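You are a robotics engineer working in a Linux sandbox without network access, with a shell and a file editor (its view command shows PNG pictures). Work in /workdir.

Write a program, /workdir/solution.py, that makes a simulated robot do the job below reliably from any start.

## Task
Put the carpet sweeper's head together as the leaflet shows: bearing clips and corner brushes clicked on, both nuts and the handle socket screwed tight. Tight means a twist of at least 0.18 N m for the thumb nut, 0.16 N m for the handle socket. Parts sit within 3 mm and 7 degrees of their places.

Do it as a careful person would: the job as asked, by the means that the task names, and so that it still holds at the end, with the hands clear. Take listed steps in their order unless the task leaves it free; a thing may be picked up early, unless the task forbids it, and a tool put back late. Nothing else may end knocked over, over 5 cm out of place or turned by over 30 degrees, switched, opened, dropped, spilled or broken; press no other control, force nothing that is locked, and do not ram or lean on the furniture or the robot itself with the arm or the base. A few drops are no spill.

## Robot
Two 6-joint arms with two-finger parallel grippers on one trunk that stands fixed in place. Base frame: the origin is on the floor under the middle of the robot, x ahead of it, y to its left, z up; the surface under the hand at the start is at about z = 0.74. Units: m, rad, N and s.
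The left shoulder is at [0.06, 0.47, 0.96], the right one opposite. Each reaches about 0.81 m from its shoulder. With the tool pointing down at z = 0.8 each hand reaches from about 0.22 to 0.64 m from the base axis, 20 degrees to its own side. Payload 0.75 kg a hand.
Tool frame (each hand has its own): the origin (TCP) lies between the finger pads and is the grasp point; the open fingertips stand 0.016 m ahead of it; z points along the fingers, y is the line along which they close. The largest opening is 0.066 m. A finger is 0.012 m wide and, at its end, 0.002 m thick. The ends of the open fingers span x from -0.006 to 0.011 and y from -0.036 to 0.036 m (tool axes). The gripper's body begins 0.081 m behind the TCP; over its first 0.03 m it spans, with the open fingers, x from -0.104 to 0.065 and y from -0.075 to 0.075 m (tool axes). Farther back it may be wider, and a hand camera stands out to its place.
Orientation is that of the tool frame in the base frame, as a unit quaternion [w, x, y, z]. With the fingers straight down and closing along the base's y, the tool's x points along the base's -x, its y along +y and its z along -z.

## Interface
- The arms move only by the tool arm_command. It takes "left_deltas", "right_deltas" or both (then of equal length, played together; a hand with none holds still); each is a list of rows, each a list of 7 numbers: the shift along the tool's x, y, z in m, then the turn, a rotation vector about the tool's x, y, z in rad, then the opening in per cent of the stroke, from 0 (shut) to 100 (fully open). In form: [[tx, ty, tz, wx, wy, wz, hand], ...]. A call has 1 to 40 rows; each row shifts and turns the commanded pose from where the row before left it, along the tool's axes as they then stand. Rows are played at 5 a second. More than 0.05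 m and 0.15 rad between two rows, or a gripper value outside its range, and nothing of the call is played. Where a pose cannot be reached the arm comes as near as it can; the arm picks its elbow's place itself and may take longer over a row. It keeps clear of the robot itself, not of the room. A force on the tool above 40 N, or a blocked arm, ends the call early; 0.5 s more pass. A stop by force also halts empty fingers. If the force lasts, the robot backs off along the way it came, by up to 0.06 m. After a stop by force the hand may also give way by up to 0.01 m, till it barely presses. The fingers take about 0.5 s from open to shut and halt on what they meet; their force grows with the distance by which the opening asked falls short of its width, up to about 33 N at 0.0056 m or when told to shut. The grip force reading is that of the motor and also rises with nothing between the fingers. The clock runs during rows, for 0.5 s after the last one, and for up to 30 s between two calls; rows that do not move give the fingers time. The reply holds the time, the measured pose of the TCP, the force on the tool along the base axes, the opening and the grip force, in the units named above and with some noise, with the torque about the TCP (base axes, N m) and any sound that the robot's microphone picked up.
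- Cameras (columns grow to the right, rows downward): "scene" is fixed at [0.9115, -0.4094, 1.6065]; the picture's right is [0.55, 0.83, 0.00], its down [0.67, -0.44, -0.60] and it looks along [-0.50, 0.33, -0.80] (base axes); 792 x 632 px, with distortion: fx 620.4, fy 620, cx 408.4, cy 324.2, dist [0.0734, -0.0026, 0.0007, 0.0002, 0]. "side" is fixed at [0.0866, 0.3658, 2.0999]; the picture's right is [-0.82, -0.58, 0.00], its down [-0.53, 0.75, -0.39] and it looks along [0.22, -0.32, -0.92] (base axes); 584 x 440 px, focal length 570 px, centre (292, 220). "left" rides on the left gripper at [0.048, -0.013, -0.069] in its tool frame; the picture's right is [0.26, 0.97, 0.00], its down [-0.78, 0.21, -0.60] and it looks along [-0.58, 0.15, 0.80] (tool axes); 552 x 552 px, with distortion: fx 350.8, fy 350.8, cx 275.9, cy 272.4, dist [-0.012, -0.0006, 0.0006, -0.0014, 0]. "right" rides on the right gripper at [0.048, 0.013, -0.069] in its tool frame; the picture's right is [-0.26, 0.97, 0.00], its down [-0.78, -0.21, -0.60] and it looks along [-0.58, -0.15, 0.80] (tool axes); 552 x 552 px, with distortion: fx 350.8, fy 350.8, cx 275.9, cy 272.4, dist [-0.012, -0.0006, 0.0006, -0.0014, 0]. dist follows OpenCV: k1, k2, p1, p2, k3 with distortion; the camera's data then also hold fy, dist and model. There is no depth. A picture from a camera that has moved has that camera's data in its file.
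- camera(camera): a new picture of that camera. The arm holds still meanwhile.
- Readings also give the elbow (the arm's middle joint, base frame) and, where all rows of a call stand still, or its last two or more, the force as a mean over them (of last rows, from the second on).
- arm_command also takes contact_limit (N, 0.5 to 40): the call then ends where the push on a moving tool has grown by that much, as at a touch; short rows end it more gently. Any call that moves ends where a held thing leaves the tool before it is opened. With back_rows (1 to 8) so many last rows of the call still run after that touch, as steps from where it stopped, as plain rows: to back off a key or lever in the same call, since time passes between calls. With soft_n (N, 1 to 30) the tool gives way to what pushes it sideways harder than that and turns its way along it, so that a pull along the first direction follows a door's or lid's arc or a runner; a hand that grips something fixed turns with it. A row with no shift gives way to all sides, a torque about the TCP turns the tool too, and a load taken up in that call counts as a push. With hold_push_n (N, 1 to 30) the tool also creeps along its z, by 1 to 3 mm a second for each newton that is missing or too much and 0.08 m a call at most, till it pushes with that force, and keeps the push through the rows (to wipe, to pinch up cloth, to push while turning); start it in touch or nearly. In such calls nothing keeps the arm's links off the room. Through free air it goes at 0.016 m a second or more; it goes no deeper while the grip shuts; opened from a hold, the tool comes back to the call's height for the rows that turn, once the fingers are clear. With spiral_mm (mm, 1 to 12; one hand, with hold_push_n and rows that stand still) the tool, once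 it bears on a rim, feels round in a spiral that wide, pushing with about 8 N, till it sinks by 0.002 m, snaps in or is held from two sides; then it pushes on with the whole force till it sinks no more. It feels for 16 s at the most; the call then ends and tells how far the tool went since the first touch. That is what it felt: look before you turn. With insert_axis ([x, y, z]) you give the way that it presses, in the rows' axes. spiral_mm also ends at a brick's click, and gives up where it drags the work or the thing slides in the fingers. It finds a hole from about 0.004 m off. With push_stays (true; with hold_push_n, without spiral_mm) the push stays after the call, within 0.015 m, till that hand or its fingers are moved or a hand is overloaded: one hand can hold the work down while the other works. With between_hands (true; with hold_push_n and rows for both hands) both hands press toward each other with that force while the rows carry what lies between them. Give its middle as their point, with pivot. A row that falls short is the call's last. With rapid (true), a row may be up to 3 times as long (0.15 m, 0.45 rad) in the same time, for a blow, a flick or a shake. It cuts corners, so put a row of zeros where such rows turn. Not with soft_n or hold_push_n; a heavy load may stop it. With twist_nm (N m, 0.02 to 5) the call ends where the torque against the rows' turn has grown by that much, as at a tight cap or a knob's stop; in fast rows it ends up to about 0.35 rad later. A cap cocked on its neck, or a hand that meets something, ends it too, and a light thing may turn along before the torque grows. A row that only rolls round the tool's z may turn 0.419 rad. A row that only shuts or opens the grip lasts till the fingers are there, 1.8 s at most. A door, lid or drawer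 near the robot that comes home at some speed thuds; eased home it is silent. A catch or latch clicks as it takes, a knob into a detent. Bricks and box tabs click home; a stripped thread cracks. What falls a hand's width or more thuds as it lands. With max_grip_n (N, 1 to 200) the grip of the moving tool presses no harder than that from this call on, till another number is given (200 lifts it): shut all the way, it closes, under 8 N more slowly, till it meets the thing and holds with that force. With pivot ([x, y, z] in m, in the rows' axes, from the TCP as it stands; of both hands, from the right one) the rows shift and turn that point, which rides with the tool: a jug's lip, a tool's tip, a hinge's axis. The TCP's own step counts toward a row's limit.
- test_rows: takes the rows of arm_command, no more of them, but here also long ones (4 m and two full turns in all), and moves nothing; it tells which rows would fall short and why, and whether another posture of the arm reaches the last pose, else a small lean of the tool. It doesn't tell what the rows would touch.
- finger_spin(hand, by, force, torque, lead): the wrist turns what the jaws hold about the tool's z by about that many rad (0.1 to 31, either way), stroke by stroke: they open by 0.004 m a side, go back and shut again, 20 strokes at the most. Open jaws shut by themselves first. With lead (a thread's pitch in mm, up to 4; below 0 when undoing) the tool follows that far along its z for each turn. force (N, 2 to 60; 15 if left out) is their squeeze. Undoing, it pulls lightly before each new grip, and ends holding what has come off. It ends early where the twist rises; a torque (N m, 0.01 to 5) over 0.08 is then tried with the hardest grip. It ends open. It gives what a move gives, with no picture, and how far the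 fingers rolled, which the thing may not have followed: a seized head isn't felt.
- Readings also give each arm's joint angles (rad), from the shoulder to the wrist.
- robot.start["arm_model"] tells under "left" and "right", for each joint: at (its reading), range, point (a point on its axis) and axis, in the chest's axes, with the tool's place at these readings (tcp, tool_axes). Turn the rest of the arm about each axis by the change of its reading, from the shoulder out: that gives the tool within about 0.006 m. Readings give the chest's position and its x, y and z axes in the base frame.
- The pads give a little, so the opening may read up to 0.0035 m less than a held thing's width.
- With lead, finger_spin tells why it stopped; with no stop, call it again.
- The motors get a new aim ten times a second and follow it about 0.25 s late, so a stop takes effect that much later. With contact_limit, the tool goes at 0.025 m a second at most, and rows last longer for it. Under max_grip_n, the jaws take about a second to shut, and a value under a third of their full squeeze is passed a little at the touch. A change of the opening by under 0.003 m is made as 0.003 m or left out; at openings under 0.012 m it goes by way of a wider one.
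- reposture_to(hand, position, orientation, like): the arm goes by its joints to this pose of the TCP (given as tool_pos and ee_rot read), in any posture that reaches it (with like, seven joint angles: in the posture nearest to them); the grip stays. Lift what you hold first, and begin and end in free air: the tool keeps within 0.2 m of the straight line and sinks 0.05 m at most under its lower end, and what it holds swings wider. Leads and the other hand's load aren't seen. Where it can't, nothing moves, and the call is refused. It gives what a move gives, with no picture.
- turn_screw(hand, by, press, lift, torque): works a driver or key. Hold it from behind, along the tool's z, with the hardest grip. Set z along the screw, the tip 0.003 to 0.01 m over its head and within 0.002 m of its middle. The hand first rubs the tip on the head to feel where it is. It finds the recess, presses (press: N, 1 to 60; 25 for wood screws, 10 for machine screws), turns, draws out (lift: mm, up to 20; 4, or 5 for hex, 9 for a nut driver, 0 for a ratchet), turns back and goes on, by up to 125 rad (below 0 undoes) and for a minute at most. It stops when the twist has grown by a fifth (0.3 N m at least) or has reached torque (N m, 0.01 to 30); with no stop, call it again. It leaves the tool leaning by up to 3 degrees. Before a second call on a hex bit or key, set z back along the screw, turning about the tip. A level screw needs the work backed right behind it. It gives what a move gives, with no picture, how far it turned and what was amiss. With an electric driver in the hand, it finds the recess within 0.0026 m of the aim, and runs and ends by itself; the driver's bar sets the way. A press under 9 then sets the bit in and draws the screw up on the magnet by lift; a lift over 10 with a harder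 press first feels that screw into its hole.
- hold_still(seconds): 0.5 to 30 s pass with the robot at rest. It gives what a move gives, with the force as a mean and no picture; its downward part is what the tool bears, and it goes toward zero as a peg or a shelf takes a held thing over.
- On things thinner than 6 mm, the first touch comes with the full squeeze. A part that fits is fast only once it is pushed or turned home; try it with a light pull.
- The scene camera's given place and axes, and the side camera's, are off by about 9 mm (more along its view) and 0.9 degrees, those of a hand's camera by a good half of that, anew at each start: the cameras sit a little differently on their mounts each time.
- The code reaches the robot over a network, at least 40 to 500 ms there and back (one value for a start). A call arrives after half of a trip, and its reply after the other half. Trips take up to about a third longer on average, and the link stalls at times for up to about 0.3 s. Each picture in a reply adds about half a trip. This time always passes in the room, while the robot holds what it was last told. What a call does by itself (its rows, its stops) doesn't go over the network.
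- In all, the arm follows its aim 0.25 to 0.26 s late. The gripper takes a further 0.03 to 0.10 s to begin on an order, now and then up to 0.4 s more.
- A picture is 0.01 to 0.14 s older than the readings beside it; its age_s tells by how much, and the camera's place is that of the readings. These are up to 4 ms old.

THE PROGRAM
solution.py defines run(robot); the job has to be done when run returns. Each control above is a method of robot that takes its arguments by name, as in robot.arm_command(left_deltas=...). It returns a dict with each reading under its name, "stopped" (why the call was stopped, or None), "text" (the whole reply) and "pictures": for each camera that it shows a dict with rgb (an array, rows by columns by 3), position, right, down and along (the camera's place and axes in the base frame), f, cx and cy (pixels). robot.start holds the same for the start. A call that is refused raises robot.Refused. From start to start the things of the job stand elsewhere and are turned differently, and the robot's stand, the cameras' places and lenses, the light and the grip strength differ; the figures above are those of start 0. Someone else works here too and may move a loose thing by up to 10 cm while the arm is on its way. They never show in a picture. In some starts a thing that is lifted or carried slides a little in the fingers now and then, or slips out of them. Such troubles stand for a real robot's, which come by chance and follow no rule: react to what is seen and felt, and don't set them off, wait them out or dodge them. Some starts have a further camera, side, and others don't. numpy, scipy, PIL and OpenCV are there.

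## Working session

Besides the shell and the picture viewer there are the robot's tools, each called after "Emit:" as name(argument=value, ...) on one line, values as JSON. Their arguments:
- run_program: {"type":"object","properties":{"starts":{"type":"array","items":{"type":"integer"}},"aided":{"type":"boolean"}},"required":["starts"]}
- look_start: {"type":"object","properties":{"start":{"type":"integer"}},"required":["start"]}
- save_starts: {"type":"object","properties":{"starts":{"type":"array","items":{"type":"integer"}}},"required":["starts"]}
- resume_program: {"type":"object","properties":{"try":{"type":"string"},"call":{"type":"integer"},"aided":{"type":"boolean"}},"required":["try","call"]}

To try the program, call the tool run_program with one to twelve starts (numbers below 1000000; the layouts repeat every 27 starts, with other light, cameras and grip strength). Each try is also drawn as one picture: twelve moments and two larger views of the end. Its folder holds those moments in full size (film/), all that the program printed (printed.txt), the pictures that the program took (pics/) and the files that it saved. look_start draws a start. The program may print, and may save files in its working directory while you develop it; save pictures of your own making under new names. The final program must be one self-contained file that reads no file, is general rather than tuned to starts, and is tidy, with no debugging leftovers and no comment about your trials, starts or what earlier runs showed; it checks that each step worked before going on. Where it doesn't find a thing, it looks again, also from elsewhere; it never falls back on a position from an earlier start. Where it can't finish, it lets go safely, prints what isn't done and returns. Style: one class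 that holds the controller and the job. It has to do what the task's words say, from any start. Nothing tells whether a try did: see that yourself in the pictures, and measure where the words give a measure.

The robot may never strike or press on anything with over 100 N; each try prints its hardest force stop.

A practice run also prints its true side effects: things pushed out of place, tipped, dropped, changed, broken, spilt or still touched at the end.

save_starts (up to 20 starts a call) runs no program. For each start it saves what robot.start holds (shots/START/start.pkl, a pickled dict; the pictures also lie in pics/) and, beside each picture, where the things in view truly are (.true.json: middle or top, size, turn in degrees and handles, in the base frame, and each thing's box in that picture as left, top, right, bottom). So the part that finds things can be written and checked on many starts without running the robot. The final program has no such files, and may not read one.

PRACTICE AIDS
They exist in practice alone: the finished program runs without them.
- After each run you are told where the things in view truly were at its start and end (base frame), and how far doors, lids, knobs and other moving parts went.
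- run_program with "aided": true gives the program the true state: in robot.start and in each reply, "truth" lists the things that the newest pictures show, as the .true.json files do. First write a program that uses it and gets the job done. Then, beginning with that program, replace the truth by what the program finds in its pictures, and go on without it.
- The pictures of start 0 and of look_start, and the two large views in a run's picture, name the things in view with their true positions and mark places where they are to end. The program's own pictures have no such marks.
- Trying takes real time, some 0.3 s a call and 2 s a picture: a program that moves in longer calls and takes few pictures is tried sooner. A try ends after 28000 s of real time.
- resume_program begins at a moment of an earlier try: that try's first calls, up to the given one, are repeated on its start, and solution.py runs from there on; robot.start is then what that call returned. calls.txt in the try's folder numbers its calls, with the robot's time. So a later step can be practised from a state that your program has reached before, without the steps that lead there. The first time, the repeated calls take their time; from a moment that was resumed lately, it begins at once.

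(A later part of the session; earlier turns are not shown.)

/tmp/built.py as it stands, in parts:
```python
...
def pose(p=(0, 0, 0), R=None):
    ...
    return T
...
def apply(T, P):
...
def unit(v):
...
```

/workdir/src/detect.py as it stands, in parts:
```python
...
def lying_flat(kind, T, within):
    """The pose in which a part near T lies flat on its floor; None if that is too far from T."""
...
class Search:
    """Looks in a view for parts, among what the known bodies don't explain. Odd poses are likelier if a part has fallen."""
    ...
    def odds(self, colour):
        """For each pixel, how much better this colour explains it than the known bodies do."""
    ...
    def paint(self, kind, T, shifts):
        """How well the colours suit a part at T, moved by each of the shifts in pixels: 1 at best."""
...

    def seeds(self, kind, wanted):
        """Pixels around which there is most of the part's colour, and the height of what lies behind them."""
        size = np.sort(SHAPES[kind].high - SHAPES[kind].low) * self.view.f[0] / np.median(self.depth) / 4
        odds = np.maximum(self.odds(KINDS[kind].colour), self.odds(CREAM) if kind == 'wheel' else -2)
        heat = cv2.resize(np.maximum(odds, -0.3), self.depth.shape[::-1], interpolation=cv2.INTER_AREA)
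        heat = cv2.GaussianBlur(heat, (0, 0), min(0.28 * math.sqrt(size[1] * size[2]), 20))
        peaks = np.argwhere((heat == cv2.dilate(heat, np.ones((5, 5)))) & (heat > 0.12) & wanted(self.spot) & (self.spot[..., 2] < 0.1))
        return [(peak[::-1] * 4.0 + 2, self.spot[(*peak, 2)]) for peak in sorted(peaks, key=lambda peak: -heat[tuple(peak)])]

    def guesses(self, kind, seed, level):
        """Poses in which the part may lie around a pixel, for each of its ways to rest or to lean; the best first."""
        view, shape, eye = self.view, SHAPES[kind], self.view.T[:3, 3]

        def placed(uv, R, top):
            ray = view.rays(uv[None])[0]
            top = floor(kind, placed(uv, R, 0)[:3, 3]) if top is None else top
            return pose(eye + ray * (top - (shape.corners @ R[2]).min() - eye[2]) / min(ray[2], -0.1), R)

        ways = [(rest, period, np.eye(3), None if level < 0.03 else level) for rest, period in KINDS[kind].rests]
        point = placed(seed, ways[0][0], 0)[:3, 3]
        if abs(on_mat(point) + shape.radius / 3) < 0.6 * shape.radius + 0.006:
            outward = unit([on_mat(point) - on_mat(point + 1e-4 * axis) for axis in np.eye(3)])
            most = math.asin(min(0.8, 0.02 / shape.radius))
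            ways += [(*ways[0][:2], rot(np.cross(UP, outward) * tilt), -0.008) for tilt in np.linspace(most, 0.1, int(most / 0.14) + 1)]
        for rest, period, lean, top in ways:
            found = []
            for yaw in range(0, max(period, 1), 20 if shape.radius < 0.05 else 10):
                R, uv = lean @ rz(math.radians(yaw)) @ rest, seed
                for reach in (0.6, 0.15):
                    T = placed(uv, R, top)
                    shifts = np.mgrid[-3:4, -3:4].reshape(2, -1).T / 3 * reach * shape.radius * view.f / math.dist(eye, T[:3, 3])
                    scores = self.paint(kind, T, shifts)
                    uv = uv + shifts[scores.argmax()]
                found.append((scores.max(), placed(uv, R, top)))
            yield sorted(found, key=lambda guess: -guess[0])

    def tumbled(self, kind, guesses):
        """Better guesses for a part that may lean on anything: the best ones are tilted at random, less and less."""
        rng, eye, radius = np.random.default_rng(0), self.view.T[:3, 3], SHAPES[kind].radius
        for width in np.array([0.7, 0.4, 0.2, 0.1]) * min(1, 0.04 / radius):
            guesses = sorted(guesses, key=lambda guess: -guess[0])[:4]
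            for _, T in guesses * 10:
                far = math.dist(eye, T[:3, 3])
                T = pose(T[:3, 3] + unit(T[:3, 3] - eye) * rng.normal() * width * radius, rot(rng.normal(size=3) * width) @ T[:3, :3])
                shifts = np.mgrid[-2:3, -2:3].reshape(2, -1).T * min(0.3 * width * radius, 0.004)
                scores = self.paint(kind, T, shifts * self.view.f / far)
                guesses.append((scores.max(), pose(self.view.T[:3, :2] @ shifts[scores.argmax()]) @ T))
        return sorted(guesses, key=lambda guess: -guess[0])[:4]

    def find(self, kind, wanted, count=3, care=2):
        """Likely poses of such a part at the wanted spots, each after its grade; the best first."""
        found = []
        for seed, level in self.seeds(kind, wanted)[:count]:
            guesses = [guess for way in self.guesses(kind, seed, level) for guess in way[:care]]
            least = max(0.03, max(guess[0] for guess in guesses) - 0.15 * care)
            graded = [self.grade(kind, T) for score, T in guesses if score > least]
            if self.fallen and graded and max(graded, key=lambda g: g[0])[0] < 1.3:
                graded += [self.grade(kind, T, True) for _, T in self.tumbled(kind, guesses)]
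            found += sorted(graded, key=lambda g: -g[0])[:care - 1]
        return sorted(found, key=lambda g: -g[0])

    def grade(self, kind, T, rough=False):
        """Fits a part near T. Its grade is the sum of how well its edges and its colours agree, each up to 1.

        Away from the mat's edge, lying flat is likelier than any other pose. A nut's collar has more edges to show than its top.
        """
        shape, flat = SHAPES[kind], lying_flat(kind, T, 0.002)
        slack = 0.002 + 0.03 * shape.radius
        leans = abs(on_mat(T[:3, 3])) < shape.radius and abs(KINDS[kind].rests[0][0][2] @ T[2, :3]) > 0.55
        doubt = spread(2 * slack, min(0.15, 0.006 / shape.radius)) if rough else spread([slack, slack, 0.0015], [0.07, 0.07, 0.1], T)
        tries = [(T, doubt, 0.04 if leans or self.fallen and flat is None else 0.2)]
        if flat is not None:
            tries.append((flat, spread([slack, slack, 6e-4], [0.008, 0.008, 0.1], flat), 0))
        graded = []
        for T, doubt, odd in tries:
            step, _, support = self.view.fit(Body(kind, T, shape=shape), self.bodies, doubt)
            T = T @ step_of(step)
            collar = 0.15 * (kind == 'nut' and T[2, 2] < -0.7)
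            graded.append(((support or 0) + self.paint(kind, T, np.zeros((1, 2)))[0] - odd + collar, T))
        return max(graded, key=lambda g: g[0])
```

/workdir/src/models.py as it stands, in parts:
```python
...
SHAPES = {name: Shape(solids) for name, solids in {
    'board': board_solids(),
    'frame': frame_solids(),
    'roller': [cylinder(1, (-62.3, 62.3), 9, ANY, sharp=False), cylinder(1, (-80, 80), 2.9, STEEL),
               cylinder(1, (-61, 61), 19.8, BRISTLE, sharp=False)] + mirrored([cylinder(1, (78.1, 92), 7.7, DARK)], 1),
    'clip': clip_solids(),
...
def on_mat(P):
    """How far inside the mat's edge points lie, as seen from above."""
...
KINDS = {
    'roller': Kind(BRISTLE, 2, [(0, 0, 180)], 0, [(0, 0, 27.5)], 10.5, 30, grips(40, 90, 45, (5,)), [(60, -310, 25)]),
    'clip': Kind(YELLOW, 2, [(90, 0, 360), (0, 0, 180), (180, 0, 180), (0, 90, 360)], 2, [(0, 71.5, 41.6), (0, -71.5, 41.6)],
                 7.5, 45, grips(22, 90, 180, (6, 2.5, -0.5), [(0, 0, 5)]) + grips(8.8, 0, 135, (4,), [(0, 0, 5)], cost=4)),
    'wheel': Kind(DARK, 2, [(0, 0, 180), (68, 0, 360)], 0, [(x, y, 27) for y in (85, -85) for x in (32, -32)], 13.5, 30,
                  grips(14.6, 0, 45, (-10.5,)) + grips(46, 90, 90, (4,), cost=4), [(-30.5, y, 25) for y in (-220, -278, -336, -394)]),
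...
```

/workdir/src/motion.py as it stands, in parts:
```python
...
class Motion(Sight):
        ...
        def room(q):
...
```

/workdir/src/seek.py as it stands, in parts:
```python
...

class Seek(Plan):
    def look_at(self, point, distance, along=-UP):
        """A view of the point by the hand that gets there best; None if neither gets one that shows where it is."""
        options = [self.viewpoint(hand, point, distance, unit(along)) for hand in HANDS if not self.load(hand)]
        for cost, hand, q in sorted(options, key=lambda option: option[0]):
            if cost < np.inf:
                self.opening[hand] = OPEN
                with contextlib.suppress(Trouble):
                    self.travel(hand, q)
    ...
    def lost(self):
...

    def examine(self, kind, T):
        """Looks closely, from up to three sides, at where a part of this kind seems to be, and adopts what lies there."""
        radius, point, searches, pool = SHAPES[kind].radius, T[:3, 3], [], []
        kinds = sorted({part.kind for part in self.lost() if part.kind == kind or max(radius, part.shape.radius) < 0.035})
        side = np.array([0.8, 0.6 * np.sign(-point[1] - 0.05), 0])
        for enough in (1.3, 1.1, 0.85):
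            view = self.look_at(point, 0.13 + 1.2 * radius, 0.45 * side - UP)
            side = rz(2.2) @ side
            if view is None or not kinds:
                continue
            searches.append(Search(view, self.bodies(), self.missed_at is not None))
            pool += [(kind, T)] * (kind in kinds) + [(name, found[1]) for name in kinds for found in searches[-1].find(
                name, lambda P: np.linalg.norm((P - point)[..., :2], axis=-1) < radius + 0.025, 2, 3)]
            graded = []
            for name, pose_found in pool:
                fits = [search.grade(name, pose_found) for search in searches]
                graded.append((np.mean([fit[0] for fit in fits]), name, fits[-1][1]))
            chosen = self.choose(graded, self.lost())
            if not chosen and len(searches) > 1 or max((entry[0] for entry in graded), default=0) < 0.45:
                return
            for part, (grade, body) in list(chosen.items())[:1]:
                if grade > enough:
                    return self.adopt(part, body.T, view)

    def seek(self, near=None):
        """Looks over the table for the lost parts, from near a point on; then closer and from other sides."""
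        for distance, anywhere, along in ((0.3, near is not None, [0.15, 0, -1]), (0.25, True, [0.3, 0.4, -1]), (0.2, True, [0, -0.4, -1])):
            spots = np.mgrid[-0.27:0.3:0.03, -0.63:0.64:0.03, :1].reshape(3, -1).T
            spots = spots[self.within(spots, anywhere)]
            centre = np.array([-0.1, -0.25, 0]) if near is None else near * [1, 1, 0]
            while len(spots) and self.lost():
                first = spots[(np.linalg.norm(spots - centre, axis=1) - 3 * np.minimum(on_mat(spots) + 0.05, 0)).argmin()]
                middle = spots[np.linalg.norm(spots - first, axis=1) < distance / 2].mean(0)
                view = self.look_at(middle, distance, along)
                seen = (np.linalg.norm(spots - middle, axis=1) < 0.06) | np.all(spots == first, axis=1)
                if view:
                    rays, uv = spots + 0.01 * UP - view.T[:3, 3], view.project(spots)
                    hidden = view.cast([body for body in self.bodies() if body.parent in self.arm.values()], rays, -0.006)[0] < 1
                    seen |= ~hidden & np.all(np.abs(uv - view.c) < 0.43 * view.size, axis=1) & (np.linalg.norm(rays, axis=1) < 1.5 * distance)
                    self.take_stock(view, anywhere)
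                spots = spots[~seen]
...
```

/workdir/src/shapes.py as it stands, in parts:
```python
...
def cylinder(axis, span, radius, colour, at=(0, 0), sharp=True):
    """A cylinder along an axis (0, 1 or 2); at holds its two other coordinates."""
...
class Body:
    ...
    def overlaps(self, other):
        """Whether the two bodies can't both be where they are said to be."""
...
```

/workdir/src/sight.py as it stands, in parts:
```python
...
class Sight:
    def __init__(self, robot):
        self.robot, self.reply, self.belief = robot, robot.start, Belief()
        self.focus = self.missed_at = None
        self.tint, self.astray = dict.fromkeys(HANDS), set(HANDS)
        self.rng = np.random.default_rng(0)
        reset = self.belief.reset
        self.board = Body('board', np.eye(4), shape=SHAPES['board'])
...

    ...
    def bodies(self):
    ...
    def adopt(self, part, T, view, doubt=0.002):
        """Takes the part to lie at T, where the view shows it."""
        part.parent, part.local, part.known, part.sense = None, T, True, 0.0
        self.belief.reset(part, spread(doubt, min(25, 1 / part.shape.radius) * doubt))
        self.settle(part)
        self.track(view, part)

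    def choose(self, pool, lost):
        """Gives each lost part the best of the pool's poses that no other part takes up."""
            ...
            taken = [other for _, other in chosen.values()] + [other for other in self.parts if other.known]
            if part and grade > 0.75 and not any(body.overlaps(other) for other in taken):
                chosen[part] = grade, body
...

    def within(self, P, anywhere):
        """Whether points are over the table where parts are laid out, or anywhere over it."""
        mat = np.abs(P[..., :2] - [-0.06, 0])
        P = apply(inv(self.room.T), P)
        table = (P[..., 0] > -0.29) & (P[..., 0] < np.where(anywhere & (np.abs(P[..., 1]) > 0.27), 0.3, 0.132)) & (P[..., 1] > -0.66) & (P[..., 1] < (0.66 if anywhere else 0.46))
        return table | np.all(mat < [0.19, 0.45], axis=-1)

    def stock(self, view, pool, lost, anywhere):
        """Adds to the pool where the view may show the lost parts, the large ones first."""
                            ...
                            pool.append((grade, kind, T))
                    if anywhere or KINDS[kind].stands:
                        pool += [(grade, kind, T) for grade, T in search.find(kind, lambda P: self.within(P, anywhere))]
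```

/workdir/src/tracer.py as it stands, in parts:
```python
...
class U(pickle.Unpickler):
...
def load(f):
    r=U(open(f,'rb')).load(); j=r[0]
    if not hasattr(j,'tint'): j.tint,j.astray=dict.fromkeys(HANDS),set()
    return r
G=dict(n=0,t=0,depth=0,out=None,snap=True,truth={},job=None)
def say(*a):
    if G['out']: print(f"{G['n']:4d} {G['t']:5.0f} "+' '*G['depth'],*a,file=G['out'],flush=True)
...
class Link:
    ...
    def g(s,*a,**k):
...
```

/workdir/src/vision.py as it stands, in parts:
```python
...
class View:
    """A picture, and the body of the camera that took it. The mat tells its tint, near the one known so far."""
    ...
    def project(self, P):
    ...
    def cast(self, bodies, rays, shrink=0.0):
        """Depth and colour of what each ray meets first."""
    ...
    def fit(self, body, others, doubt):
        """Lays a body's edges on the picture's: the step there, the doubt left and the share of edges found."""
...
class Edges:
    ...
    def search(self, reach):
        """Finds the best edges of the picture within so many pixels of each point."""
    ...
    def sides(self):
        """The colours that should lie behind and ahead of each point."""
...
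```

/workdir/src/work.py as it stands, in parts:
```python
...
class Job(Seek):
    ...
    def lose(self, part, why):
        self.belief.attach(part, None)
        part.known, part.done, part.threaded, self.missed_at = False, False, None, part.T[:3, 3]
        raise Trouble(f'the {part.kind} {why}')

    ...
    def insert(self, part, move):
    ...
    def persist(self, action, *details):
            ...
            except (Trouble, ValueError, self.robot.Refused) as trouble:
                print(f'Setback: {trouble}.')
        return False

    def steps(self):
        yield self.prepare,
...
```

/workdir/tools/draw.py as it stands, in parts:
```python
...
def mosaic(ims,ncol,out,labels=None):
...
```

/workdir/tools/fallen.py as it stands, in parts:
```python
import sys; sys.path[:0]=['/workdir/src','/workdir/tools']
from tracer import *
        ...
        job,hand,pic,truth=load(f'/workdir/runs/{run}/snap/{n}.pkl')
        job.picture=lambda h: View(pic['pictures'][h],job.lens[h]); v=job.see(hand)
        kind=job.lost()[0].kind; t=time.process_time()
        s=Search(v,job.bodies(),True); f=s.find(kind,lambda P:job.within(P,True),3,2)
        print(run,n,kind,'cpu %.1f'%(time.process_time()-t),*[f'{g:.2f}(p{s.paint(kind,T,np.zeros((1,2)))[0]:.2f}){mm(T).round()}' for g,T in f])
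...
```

View /workdir/v/a.png

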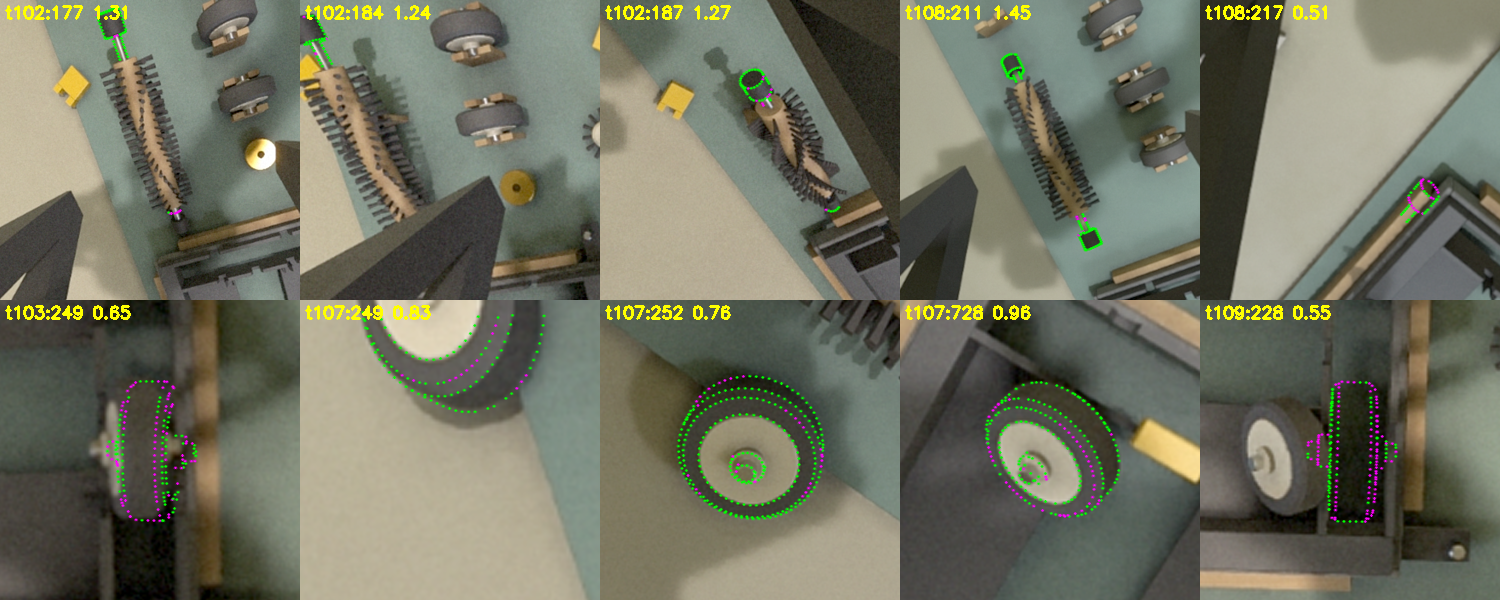

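```bash
cd /workdir; cat > /tmp/e4.py <<'E'
import sys; sys.path.insert(0,'/workdir/tools'); from sub import sub
a=open('/workdir/src/detect.py').read()
i,j=a.index('    def seeds('),a.index('    def guesses(')
a=a[:i]+'''    def seeds(self, kind, colour, wanted):
        """Pixels around which there is most of a colour of the part, and the height of what lies behind them."""
        size = np.sort(SHAPES[kind].high - SHAPES[kind].low) * self.view.f[0] / np.median(self.depth) / 4
        heat = cv2.resize(np.maximum(self.odds(colour), -0.3), self.depth.shape[::-1], interpolation=cv2.INTER_AREA)
        heat = cv2.GaussianBlur(heat, (0, 0), min((0.28 if colour == KINDS[kind].colour else 0.1) * math.sqrt(size[1] * size[2]), 20))
        peaks = np.argwhere((heat == cv2.dilate(heat, np.ones((5, 5)))) & (heat > 0.12) & wanted(self.spot) & (self.spot[..., 2] < 0.1))
        return [(peak[::-1] * 4.0 + 2, self.spot[(*peak, 2)]) for peak in sorted(peaks, key=lambda peak: -heat[tuple(peak)])]

'''+a[j:]
i,j=a.index('    def tumbled('),a.index('    def grade(')
a=a[:i]+'''    def tumbled(self, kind, guesses):
        """Better guesses for a part that may lean on anything: the best ones are tilted at random, less and less."""
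        rng, eye, radius = np.random.default_rng(0), self.view.T[:3, 3], SHAPES[kind].radius
        guesses = sorted(guesses, key=lambda guess: -guess[0])[:4]
        for width in np.array([0.7, 0.5, 0.3, 0.2, 0.1]) * min(1, 0.04 / radius):
            shifts = np.mgrid[-2:3, -2:3].reshape(2, -1).T * min(0.3 * width * radius, 0.005)
            for i, (_, T) in list(enumerate(guesses)) * 12:
                T = pose(T[:3, 3] + unit(T[:3, 3] - eye) * rng.normal() * width * radius / 2, rot(rng.normal(size=3) * width) @ T[:3, :3])
                scores = self.paint(kind, T, shifts * self.view.f / math.dist(eye, T[:3, 3]))
                if scores.max() > guesses[i][0]:
                    guesses[i] = scores.max(), pose(self.view.T[:3, :2] @ shifts[scores.argmax()]) @ T
        return guesses

    def find(self, kind, wanted, count=3, care=2):
        """Likely poses of such a part at the wanted spots, each after its grade; the best first."""
        found, colours = [], [KINDS[kind].colour] + [CREAM] * (kind == 'wheel')
        for seed, level in [seed for colour in colours for seed in self.seeds(kind, colour, wanted)[:count]]:
            guesses = [guess for way in self.guesses(kind, seed, level) for guess in way[:care]]
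            least = max(0.03, max(guess[0] for guess in guesses) - 0.15 * care)
            graded = [self.grade(kind, T) for score, T in guesses if score > least]
            if self.fallen and graded and max(grade for grade, _ in graded) < 1.3:
                graded += [self.grade(kind, T, True) for _, T in self.tumbled(kind, guesses)]
            found += sorted(graded, key=lambda g: -g[0])[:care - 1]
        return sorted(found, key=lambda g: -g[0])

'''+a[j:]
open('/workdir/src/detect.py','w').write(a)
sub('tracer','''    if not hasattr(j,'tint'): j.tint,j.astray=dict.fromkeys(HANDS),set()
''','''    if not hasattr(j,'tint'):
        j.tint,j.astray=dict.fromkeys(HANDS),set()
        for h,n in zip(HANDS,(3,4)): j.tint[h]=View(U(open(os.path.dirname(f)+f'/{n}.pkl','rb')).load()[2]['pictures'][h],None).tint
''')
E
python /tmp/e4.py; sed -i "s/View(pic\['pictures'\]\[h\],job.lens\[h\])/View(pic['pictures'][h],job.lens[h],job.tint[h])/" tools/fallen.py tools/pickstat.py;  f(){ awk -v k=$2 -v m=$3 '/DROP/{c++} c==k && $3=="see"{print $1; n++; if(n==m) exit}' runs/038_start$1/trace.txt | paste -sd, ; }; python tools/fallen.py 38_102:177 38_103:$(f 103 1 5) 38_107:249,252,728 38_109:$(f 109 1 6)
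```

```text
038_start102 177 roller cpu 0.9 1.21(p0.65)[  53. -209.   42.] 0.67(p0.10)[ 1. 80. 20.]
038_start103 249 wheel cpu 2.0 0.72(p0.32)[-15. -88.  36.] 0.58(p0.24)[-17. -89.  31.] 0.22(p0.02)[-209. -241.   95.]
038_start103 252 wheel cpu 1.4 0.18(p0.06)[-258. -215.   15.]
038_start103 255 wheel cpu 0.8
038_start103 258 wheel cpu 2.5 1.06(p0.56)[-15. -82.  37.] 1.05(p0.59)[-22. -84.  27.] 1.04(p0.60)[-23. -84.  25.] 1.02(p0.59)[-24. -84.  24.]
038_start103 261 wheel cpu 3.0 0.58(p0.22)[-56. -84.   8.] 0.53(p0.01)[-13. -83.  39.] 0.44(p0.12)[-49. -92.  23.] 0.42(p0.02)[ -8. -79.  24.] 0.39(p0.13)[ 45. -70.  -4.]
038_start107 249 wheel cpu 2.0 0.83(p0.15)[ 122. -266.   15.] 0.39(p0.17)[-40. -88.  23.]
038_start107 252 wheel cpu 2.0 0.78(p0.10)[ 127. -271.    6.] 0.77(p0.10)[ 127. -271.    7.]
038_start107 728 wheel cpu 3.0 0.97(p0.35)[ 31. -52.  29.] 0.95(p0.35)[ 31. -52.  30.] 0.95(p0.35)[ 31. -51.  27.] 0.47(p-0.09)[-74. -89.  19.] 0.26(p0.00)[ 2. 58. 24.]
038_start109 228 wheel cpu 2.1 0.58(p0.22)[-46. -84.  20.] 0.45(p0.15)[-45. -89.  23.] 0.38(p0.09)[-53. -82.  18.]
038_start109 231 wheel cpu 0.6
038_start109 234 wheel cpu 0.6
038_start109 237 wheel cpu 0.7
038_start109 240 wheel cpu 0.8
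038_start109 243 wheel cpu 0.8
```

View /workdir/v/a.png

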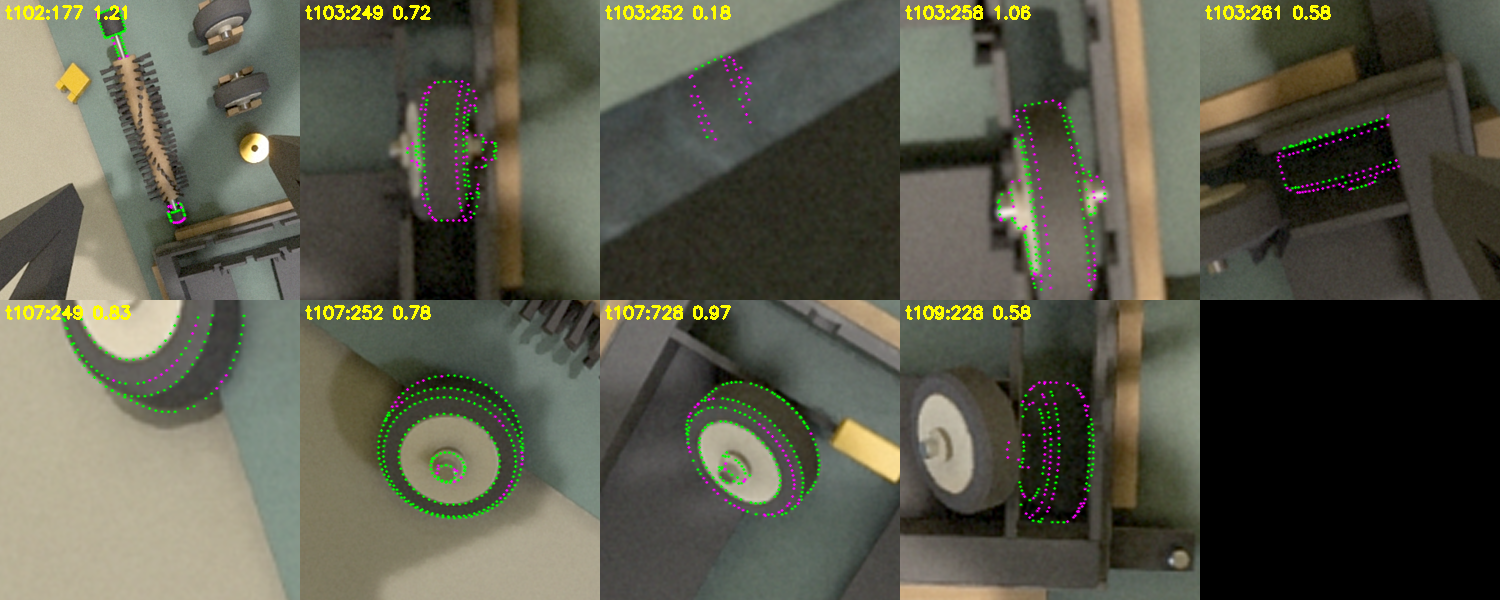

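```bash
cd /workdir; cat > /tmp/t.py <<'E'
import sys; sys.path[:0]=['/workdir/src','/workdir/tools']
from tracer import *
from draw import *
ims=[];lab=[]
for run,n in (('038_start109',228),('038_start107',252),('038_start107',728)):
    job,hand,pic,truth=load(f'/workdir/runs/{run}/snap/{n}.pkl')
    job.picture=lambda h: View(pic['pictures'][h],job.lens[h],job.tint[h]); v=job.see(hand)
    s=Search(v,job.bodies(),True); print(v.tint,job.tint)
    ims.append(cv2.resize(v.rgb,(400,400))); lab.append('')
    for c in (DARK,CREAM):
        o=s.odds(c); ims.append(cv2.resize(np.stack([np.clip(o*127,0,255),np.clip(o*127,0,255),np.clip(-o*60,0,255)],-1).astype(np.uint8),(400,400))); lab.append(str(c))
    if n==252: 
        np.set_printoptions(precision=2); print(v.hue[175,250:310:6]); print(v.hue[200,215:310:6])
    if n==228: print(v.hue[295,215:265:4])
mosaic(ims,3,'/workdir/v/a.png',lab)
E
python /tmp/t.py
```

```text
[ 0.  -0.   0.1] {'right': array([ 0. , -0. ,  0.2]), 'left': array([0. , 0. , 0.1])}
[[ 0.1 -0.1  3.7]
 [ 0.  -0.   3.6]
 [-0.1  0.   4.1]
 [ 0.  -0.2  4.6]
 [ 0.1 -0.2  4.7]
 [ 0.1 -0.3  4.1]
 [ 0.  -0.1  4.8]
 [ 0.  -0.1  4.8]
 [-0.  -0.   3.9]
 [ 0.  -0.1  3.8]
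 [ 0.1 -0.3  3.5]
 [ 0.  -0.3  3.5]
 [ 0.1 -0.3  3.5]]
[-0.  0.  0.] {'right': array([-0.,  0.,  0.]), 'left': array([-0. ,  0.1,  0.1])}
[[ 0.11 -0.38  4.  ]
 [ 0.12 -0.36  4.34]
 [ 0.13 -0.33  4.4 ]
 [ 0.11 -0.28  4.26]
 [ 0.11 -0.21  3.55]
 [ 0.08 -0.18  3.55]
 [ 0.08 -0.19  3.56]
 [ 0.08 -0.13  3.55]
 [ 0.02 -0.1   3.54]
 [-0.07 -0.17  3.18]]
[[ 0.11 -0.51  3.56]
 [ 0.09 -0.23  3.51]
 [ 0.12 -0.31  3.49]
 [ 0.11 -0.37  4.64]
 [ 0.12 -0.36  4.6 ]
 [ 0.14 -0.47  4.34]
 [ 0.16 -0.53  4.15]
 [ 0.12 -0.38  4.42]
 [ 0.11 -0.28  4.51]
 [ 0.1  -0.3   4.35]
 [ 0.11 -0.32  4.56]
 [ 0.11 -0.33  4.67]
 [ 0.11 -0.34  4.71]
 [ 0.09 -0.21  4.43]
 [ 0.1  -0.19  3.59]
 [ 0.05 -0.09  3.69]]
[-0.03  0.04  0.17] {'right': array([-0.02,  0.04,  0.04]), 'left': array([-0.04,  0.07,  0.07])}
```

View /workdir/v/a.png

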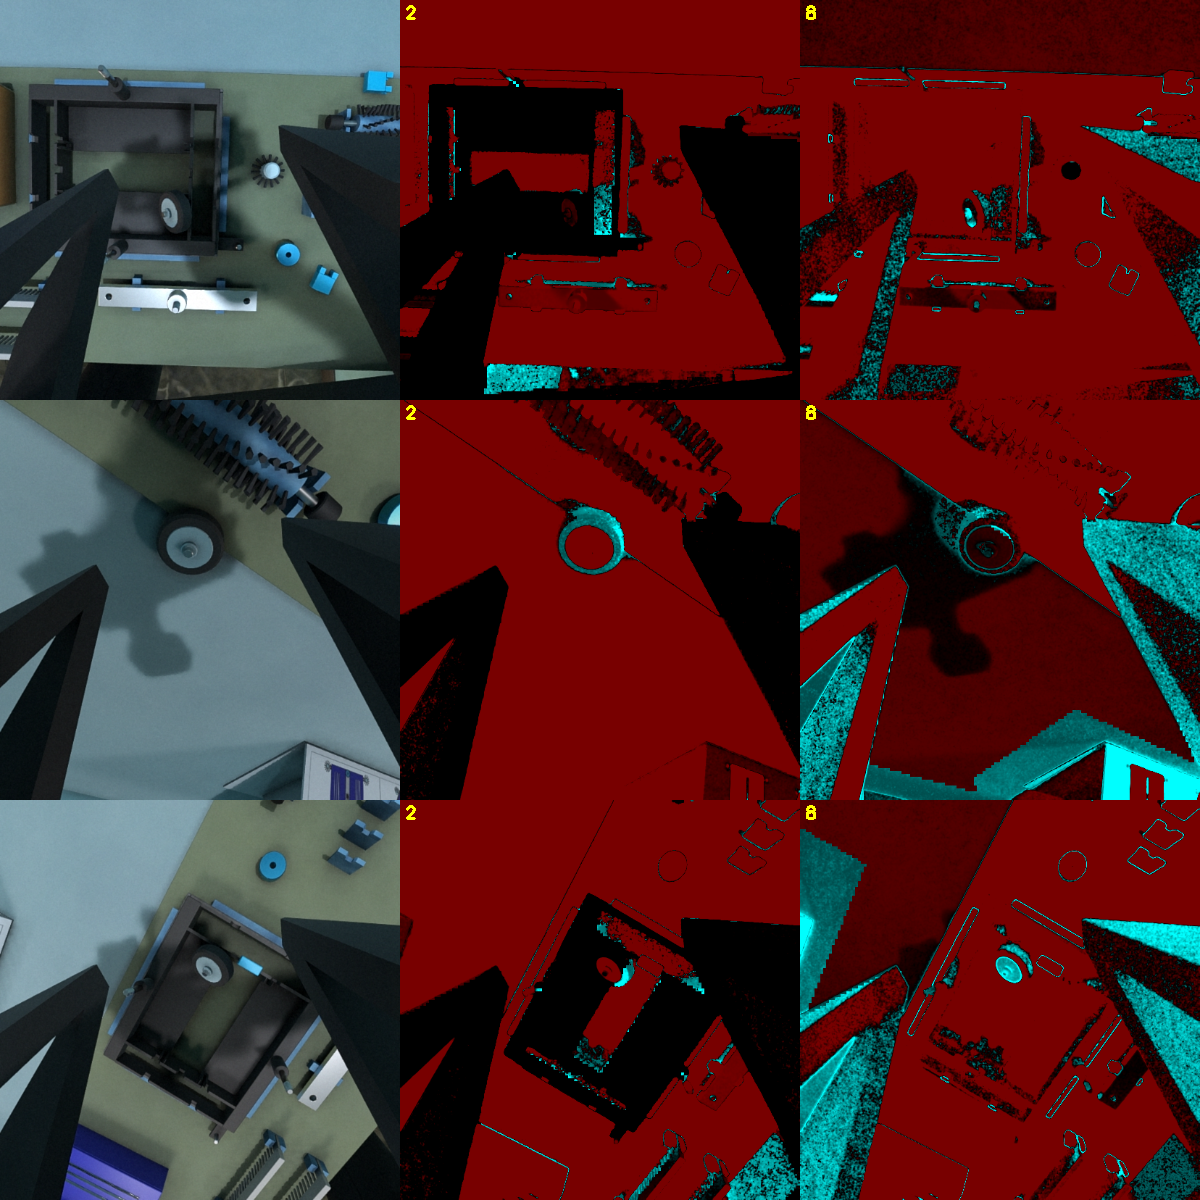

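```bash
cd /workdir; cat > /tmp/e5.py <<'E'
import sys; sys.path.insert(0,'/workdir/tools'); from sub import sub
sub('models',"""cylinder(1, (-7.3, 7.3), 16, CREAM),
            cylinder(1, (-11.1, 11.1), 5.3, CREAM),""","""cylinder(1, (-7.3, 7.3), 16, STEEL),
            cylinder(1, (-11.1, 11.1), 5.3, STEEL),""")
sub('detect',"[CREAM] * (kind == 'wheel')","[STEEL] * (kind == 'wheel')")
sub('models',"[(0, 0, 180), (68, 0, 360)]","[(0, 0, 180), (68, 0, 360), (35, 0, 360)]")
sub('detect',"""        self.known = np.max(self.like, axis=0) - 2
        for c in np.unique(colour):
""","""        self.known = np.max(self.like, axis=0) - 2
        colour[(colour == MAT) & np.all(np.abs(self.spot[..., :2]) < [0.088, 0.1], axis=-1).ravel() & (self.like[DARK] > self.like[MAT])[2::4, 2::4].ravel()] = DARK
        for c in np.unique(colour):
""")
E
python /tmp/e5.py;  f(){ awk -v k=$2 -v m=$3 '/DROP/{c++} c==k && $3=="see"{print $1; n++; if(n==m) exit}' runs/038_start$1/trace.txt | paste -sd, ; }; python tools/fallen.py 38_103:249,258,261 38_107:249,252,728 38_109:228
```

```text
038_start103 249 wheel cpu 1.0
038_start103 258 wheel cpu 0.9
038_start103 261 wheel cpu 1.3 0.60(p0.03)[-13. -83.  40.]
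038_start107 249 wheel cpu 1.6 0.77(p0.09)[ 125. -270.    9.]
038_start107 252 wheel cpu 1.0
038_start107 728 wheel cpu 1.7 0.40(p0.12)[ 3. 64. -1.] 0.35(p0.05)[-204.   83.   56.]
038_start109 228 wheel cpu 1.3 0.86(p0.19)[-42. -56.  30.]
```

View /workdir/v/a.png

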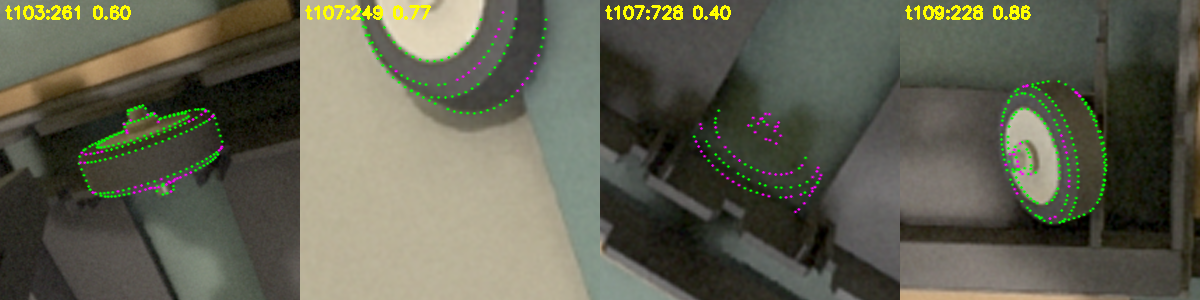

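```bash
cd /workdir; cat > /tmp/e6.py <<'E'
import sys; sys.path.insert(0,'/workdir/tools'); from sub import sub
sub('detect',"""        colour[(colour == MAT) & np.all(np.abs(self.spot[..., :2]) < [0.088, 0.1], axis=-1).ravel() & (self.like[DARK] > self.like[MAT])[2::4, 2::4].ravel()] = DARK
""","""        shaded = cv2.resize(np.all(np.abs(self.spot[..., :2]) < [0.088, 0.1], axis=-1).astype(np.uint8), tuple(view.size)) > 0
        self.known[shaded] = np.maximum(self.known, self.like[DARK] - 0.8)[shaded]
""")
sub('detect',"(BRISTLE, WOOD)):","(BRISTLE, WOOD), (STEEL, CREAM)):")
E
python /tmp/e6.py; python tools/fallen.py 38_103:249,258,261 38_107:249,252,728 38_109:228
```

```text
038_start103 249 wheel cpu 1.5 0.61(p0.20)[-14. -85.  28.]
038_start103 258 wheel cpu 1.9 0.84(p0.35)[-12. -82.  40.] 0.81(p0.38)[-27. -83.  20.]
038_start103 261 wheel cpu 1.9 0.59(p0.05)[-13. -83.  39.] 0.39(p0.09)[-53. -88.  34.]
038_start107 249 wheel cpu 2.7 0.83(p0.15)[ 122. -266.   15.] 0.52(p0.22)[-40. -84.  35.] 0.51(p0.23)[-39. -83.  16.]
038_start107 252 wheel cpu 2.1 0.79(p0.10)[ 127. -271.    7.] 0.78(p0.10)[ 127. -271.    7.]
038_start107 728 wheel cpu 2.8 0.93(p0.31)[ 31. -51.  26.] 0.58(p-0.03)[-67. -90.  50.] 0.54(p0.18)[ 0. 68.  0.] 0.43(p0.17)[ 2. 57. 24.]
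038_start109 228 wheel cpu 2.3 0.84(p0.18)[-42. -56.  30.] 0.40(p0.08)[-35. -81.  42.] 0.36(p0.05)[-45. -80.  23.]
```

```bash
cd /workdir; cat > /tmp/e7.py <<'E'
import sys; sys.path.insert(0,'/workdir/tools'); from sub import sub
sub('sight','''    def choose(self, pool, lost):''','''    def choose(self, pool, lost, least=0.75):''')
sub('sight','''grade > 0.75 and not''','''grade > least and not''')
sub('sight','''        """Takes the part to lie at T, where the view shows it."""
''','''        """Takes the part to lie at T, where the view shows it."""
        if part.kind in ('roller', 'wheel'):
            T = T @ pose(R=ry(math.atan2(T[2, 0], T[2, 2])))
''')
a=open('/workdir/src/seek.py').read()
i=a.index('    def examine(')
a=a[:i]+'''    def examine(self, kind, T):
        """Looks closely, from up to three sides, at where a part of this kind seems to be, and adopts what lies there."""
        radius, point, searches, pool, fallen = SHAPES[kind].radius, T[:3, 3], [], [], self.missed_at is not None
        kinds = sorted({part.kind for part in self.lost() if part.kind == kind or max(radius, part.shape.radius) < 0.035})
        side = np.array([0.8, 0.6 * np.sign(-point[1] - 0.05), 0])
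        for enough in (1.3, 1.1, 0.72 if fallen else 0.85):
            view = self.look_at(point, 0.13 + 1.2 * radius, 0.45 * side - UP)
            side = rz(2.2) @ side
            if view is None or not kinds:
                continue
            searches.append(Search(view, self.bodies(), fallen))
            pool += [(kind, T)] * (kind in kinds) + [(name, found[1]) for name in kinds for found in searches[-1].find(
                name, lambda P: np.linalg.norm((P - point)[..., :2], axis=-1) < radius + 0.025, 2, 3)]
            graded = []
            for name, pose_found in pool:
                fits = [search.grade(name, pose_found, fallen) for search in searches]
                graded.append((np.mean([fit[0] for fit in fits]), name, fits[-1][1]))
            chosen = self.choose(graded, self.lost(), 0.65 if fallen else 0.75)
            if not chosen and len(searches) > 1 or max((entry[0] for entry in graded), default=0) < 0.45:
                return
            for part, (grade, body) in list(chosen.items())[:1]:
                if grade > enough:
                    askew = fallen and lying_flat(part.kind, body.T, 0.0025) is None
                    self.adopt(part, body.T, view, 0.005 if askew else 0.002)
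                    return askew and self.look_at(body.T[:3, 3], 0.13 + 1.2 * radius, 0.45 * side - UP)

    def seek(self, near=None):
        """Looks over the table for the lost parts, from near a point on; then closer and from other sides."""
        for distance, along in ((0.3, [0.15, 0, -1]), (0.25, [0.3, 0.4, -1]), (0.2, [0, -0.4, -1]), (0.3, [0.4, -0.2, -1]), (0.2, [-0.2, 0.2, -1])):
            spots, examined = np.mgrid[-0.27:0.3:0.03, -0.63:0.64:0.03, :1].reshape(3, -1).T, []
            spots = spots[self.within(spots)]
            centre = np.array([-0.1, -0.25, 0]) if near is None else near * [1, 1, 0]
            while len(spots) and self.lost():
                first = spots[(np.linalg.norm(spots - centre, axis=1) - 3 * np.minimum(on_mat(spots) + 0.05, 0)).argmin()]
                middle = spots[np.linalg.norm(spots - first, axis=1) < distance / 2].mean(0)
                view = self.look_at(middle, distance, along)
                seen = (np.linalg.norm(spots - middle, axis=1) < 0.06) | np.all(spots == first, axis=1)
                if view:
                    rays, uv = spots + 0.01 * UP - view.T[:3, 3], view.project(spots)
                    hidden = view.cast([body for body in self.bodies() if body.parent in self.arm.values()], rays, -0.006)[0] < 1
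                    seen |= ~hidden & np.all(np.abs(uv - view.c) < 0.43 * view.size, axis=1) & (np.linalg.norm(rays, axis=1) < 1.5 * distance)
                    self.take_stock(view, examined)
                spots = spots[~seen]
            self.anywhere |= bool(self.lost())
        if self.lost():
            raise Missing(f'the {self.lost()[0].kind} is not to be found')

    def take_stock(self, view, examined):
        """Adopts the lost parts that the view shows in their cradles, and examines the others that it may show."""
        pool, loose = [], []
        self.stock(view, pool, self.lost())
        for part, (grade, body) in self.choose(pool, self.lost(), 0.75 if self.missed_at is None else 0.58).items():
            if any(T is body.local for T in KINDS[part.kind].cradles):
                self.adopt(part, body.T, view, 0.0007)
            elif grade > 0.75 or all(math.dist(body.T[:3, 3], point) > 0.02 for point in examined):
                loose.append(body)
        for body in loose:
            if not any(body.overlaps(part) for part in self.parts if part.known):
                examined.append(body.T[:3, 3])
                self.examine(body.kind, body.T)
'''
a=a.replace('''class Seek(Plan):''','''class Missing(Trouble):
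    """A part is nowhere to be seen."""


class Seek(Plan):''')
open('/workdir/src/seek.py','w').write(a)
sub('sight','''    def within(self, P, anywhere):
        """Whether points are over the table where parts are laid out, or anywhere over it."""
        mat = np.abs(P[..., :2] - [-0.06, 0])
        P = apply(inv(self.room.T), P)
        table = (P[..., 0] > -0.29) & (P[..., 0] < np.where(anywhere & (np.abs(P[..., 1]) > 0.27), 0.3, 0.132)) & (P[..., 1] > -0.66) & (P[..., 1] < (0.66 if anywhere else 0.46))
        return table | np.all(mat < [0.19, 0.45], axis=-1)

    def stock(self, view, pool, lost, anywhere):''','''    def within(self, P):
        """Whether points are over the table where parts are laid out; once one was not there, anywhere over it."""
        x, y, _ = np.moveaxis(apply(inv(self.room.T), P), -1, 0)
        far, left = (np.where(np.abs(y) > 0.27, 0.3, 0.2), 0.66) if self.anywhere else (0.132, 0.46)
        return (x > -0.29) & (x < far) & (y > -0.66) & (y < left) | (on_mat(P) > -0.01)

    def stock(self, view, pool, lost):''')
sub('sight','''                    if anywhere or KINDS[kind].stands:
                        pool += [(grade, kind, T) for grade, T in search.find(kind, lambda P: self.within(P, anywhere))]''','''                    if self.anywhere or KINDS[kind].stands:
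                        pool += [(grade, kind, T) for grade, T in search.find(kind, self.within)]''')
sub('sight','''        self.focus = self.missed_at = None
''','''        self.focus, self.missed_at, self.anywhere = None, None, False
''')
sub('work','''        part.known, part.done, part.threaded, self.missed_at = False, False, None, part.T[:3, 3]
''','''        part.known, part.done, part.threaded = False, False, None
        self.missed_at, self.anywhere = part.T[:3, 3], True
''')
sub('work','''                print(f'Setback: {trouble}.')
''','''                print(f'Setback: {trouble}.')
                if isinstance(trouble, Missing):
                    break
''')
sub('tracer','''    return r
''','''    j.anywhere=getattr(j,'anywhere',j.missed_at is not None)
    return r
''') if False else None
a=open('/workdir/src/tracer.py').read()
a=a.replace("    if not hasattr(j,'tint'):","    j.anywhere=getattr(j,'anywhere',j.missed_at is not None)\n    if not hasattr(j,'tint'):")
open('/workdir/src/tracer.py','w').write(a)
E
python /tmp/e7.py; sed -i 's/lambda P:job.within(P,True)/job.within/' tools/fallen.py; grep -n "rough" src/detect.py; sed -n '/def grade/,$p' src/detect.py; grep -n "within\|anywhere" src/*.py tools/*.py | grep -v "^src/detect\|^src/shapes" | cut -c1-140
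```

```text
131:    def grade(self, kind, T, rough=False):
139:        doubt = spread(2 * slack, min(0.15, 0.006 / shape.radius)) if rough else spread([slack, slack, 0.0015], [0.07, 0.07, 0.1], T)
    def grade(self, kind, T, rough=False):
        """Fits a part near T. Its grade is the sum of how well its edges and its colours agree, each up to 1.

        Away from the mat's edge, lying flat is likelier than any other pose. A nut's collar has more edges to show than its top.
        """
        shape, flat = SHAPES[kind], lying_flat(kind, T, 0.002)
        slack = 0.002 + 0.03 * shape.radius
        leans = abs(on_mat(T[:3, 3])) < shape.radius and abs(KINDS[kind].rests[0][0][2] @ T[2, :3]) > 0.55
        doubt = spread(2 * slack, min(0.15, 0.006 / shape.radius)) if rough else spread([slack, slack, 0.0015], [0.07, 0.07, 0.1], T)
        tries = [(T, doubt, 0.04 if leans or self.fallen and flat is None else 0.2)]
        if flat is not None:
            tries.append((flat, spread([slack, slack, 6e-4], [0.008, 0.008, 0.1], flat), 0))
        graded = []
        for T, doubt, odd in tries:
            step, _, support = self.view.fit(Body(kind, T, shape=shape), self.bodies, doubt)
            T = T @ step_of(step)
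            collar = 0.15 * (kind == 'nut' and T[2, 2] < -0.7)
            graded.append(((support or 0) + self.paint(kind, T, np.zeros((1, 2)))[0] - odd + collar, T))
        return max(graded, key=lambda g: g[0])
src/kin.py:134:    """Whether the arm gets to tool poses, well within its joints' ranges and short of being stretched."""
src/seek.py:64:            spots = spots[self.within(spots)]
src/seek.py:77:            self.anywhere |= bool(self.lost())
src/sight.py:16:        self.focus, self.missed_at, self.anywhere = None, None, False
src/sight.py:103:        """The step, within a doubt, by which the board agrees best with the colours of its mat and of the frame."""
src/sight.py:248:    def within(self, P):
src/sight.py:249:        """Whether points are over the table where parts are laid out; once one was not there, anywhere over it."""
src/sight.py:251:        far, left = (np.where(np.abs(y) > 0.27, 0.3, 0.2), 0.66) if self.anywhere else (0.132, 0.46)
src/sight.py:270:                    if self.anywhere or KINDS[kind].stands:
src/sight.py:271:                        pool += [(grade, kind, T) for grade, T in search.find(kind, self.within)]
src/tracer.py:17:    j.anywhere=getattr(j,'anywhere',j.missed_at is not None)
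src/vision.py:130:        """Finds the best edges of the picture within so many pixels of each point."""
src/work.py:33:        self.missed_at, self.anywhere = part.T[:3, 3], True
tools/fallen.py:12:        s=Search(v,job.bodies(),True); f=s.find(kind,job.within,3,2)
```

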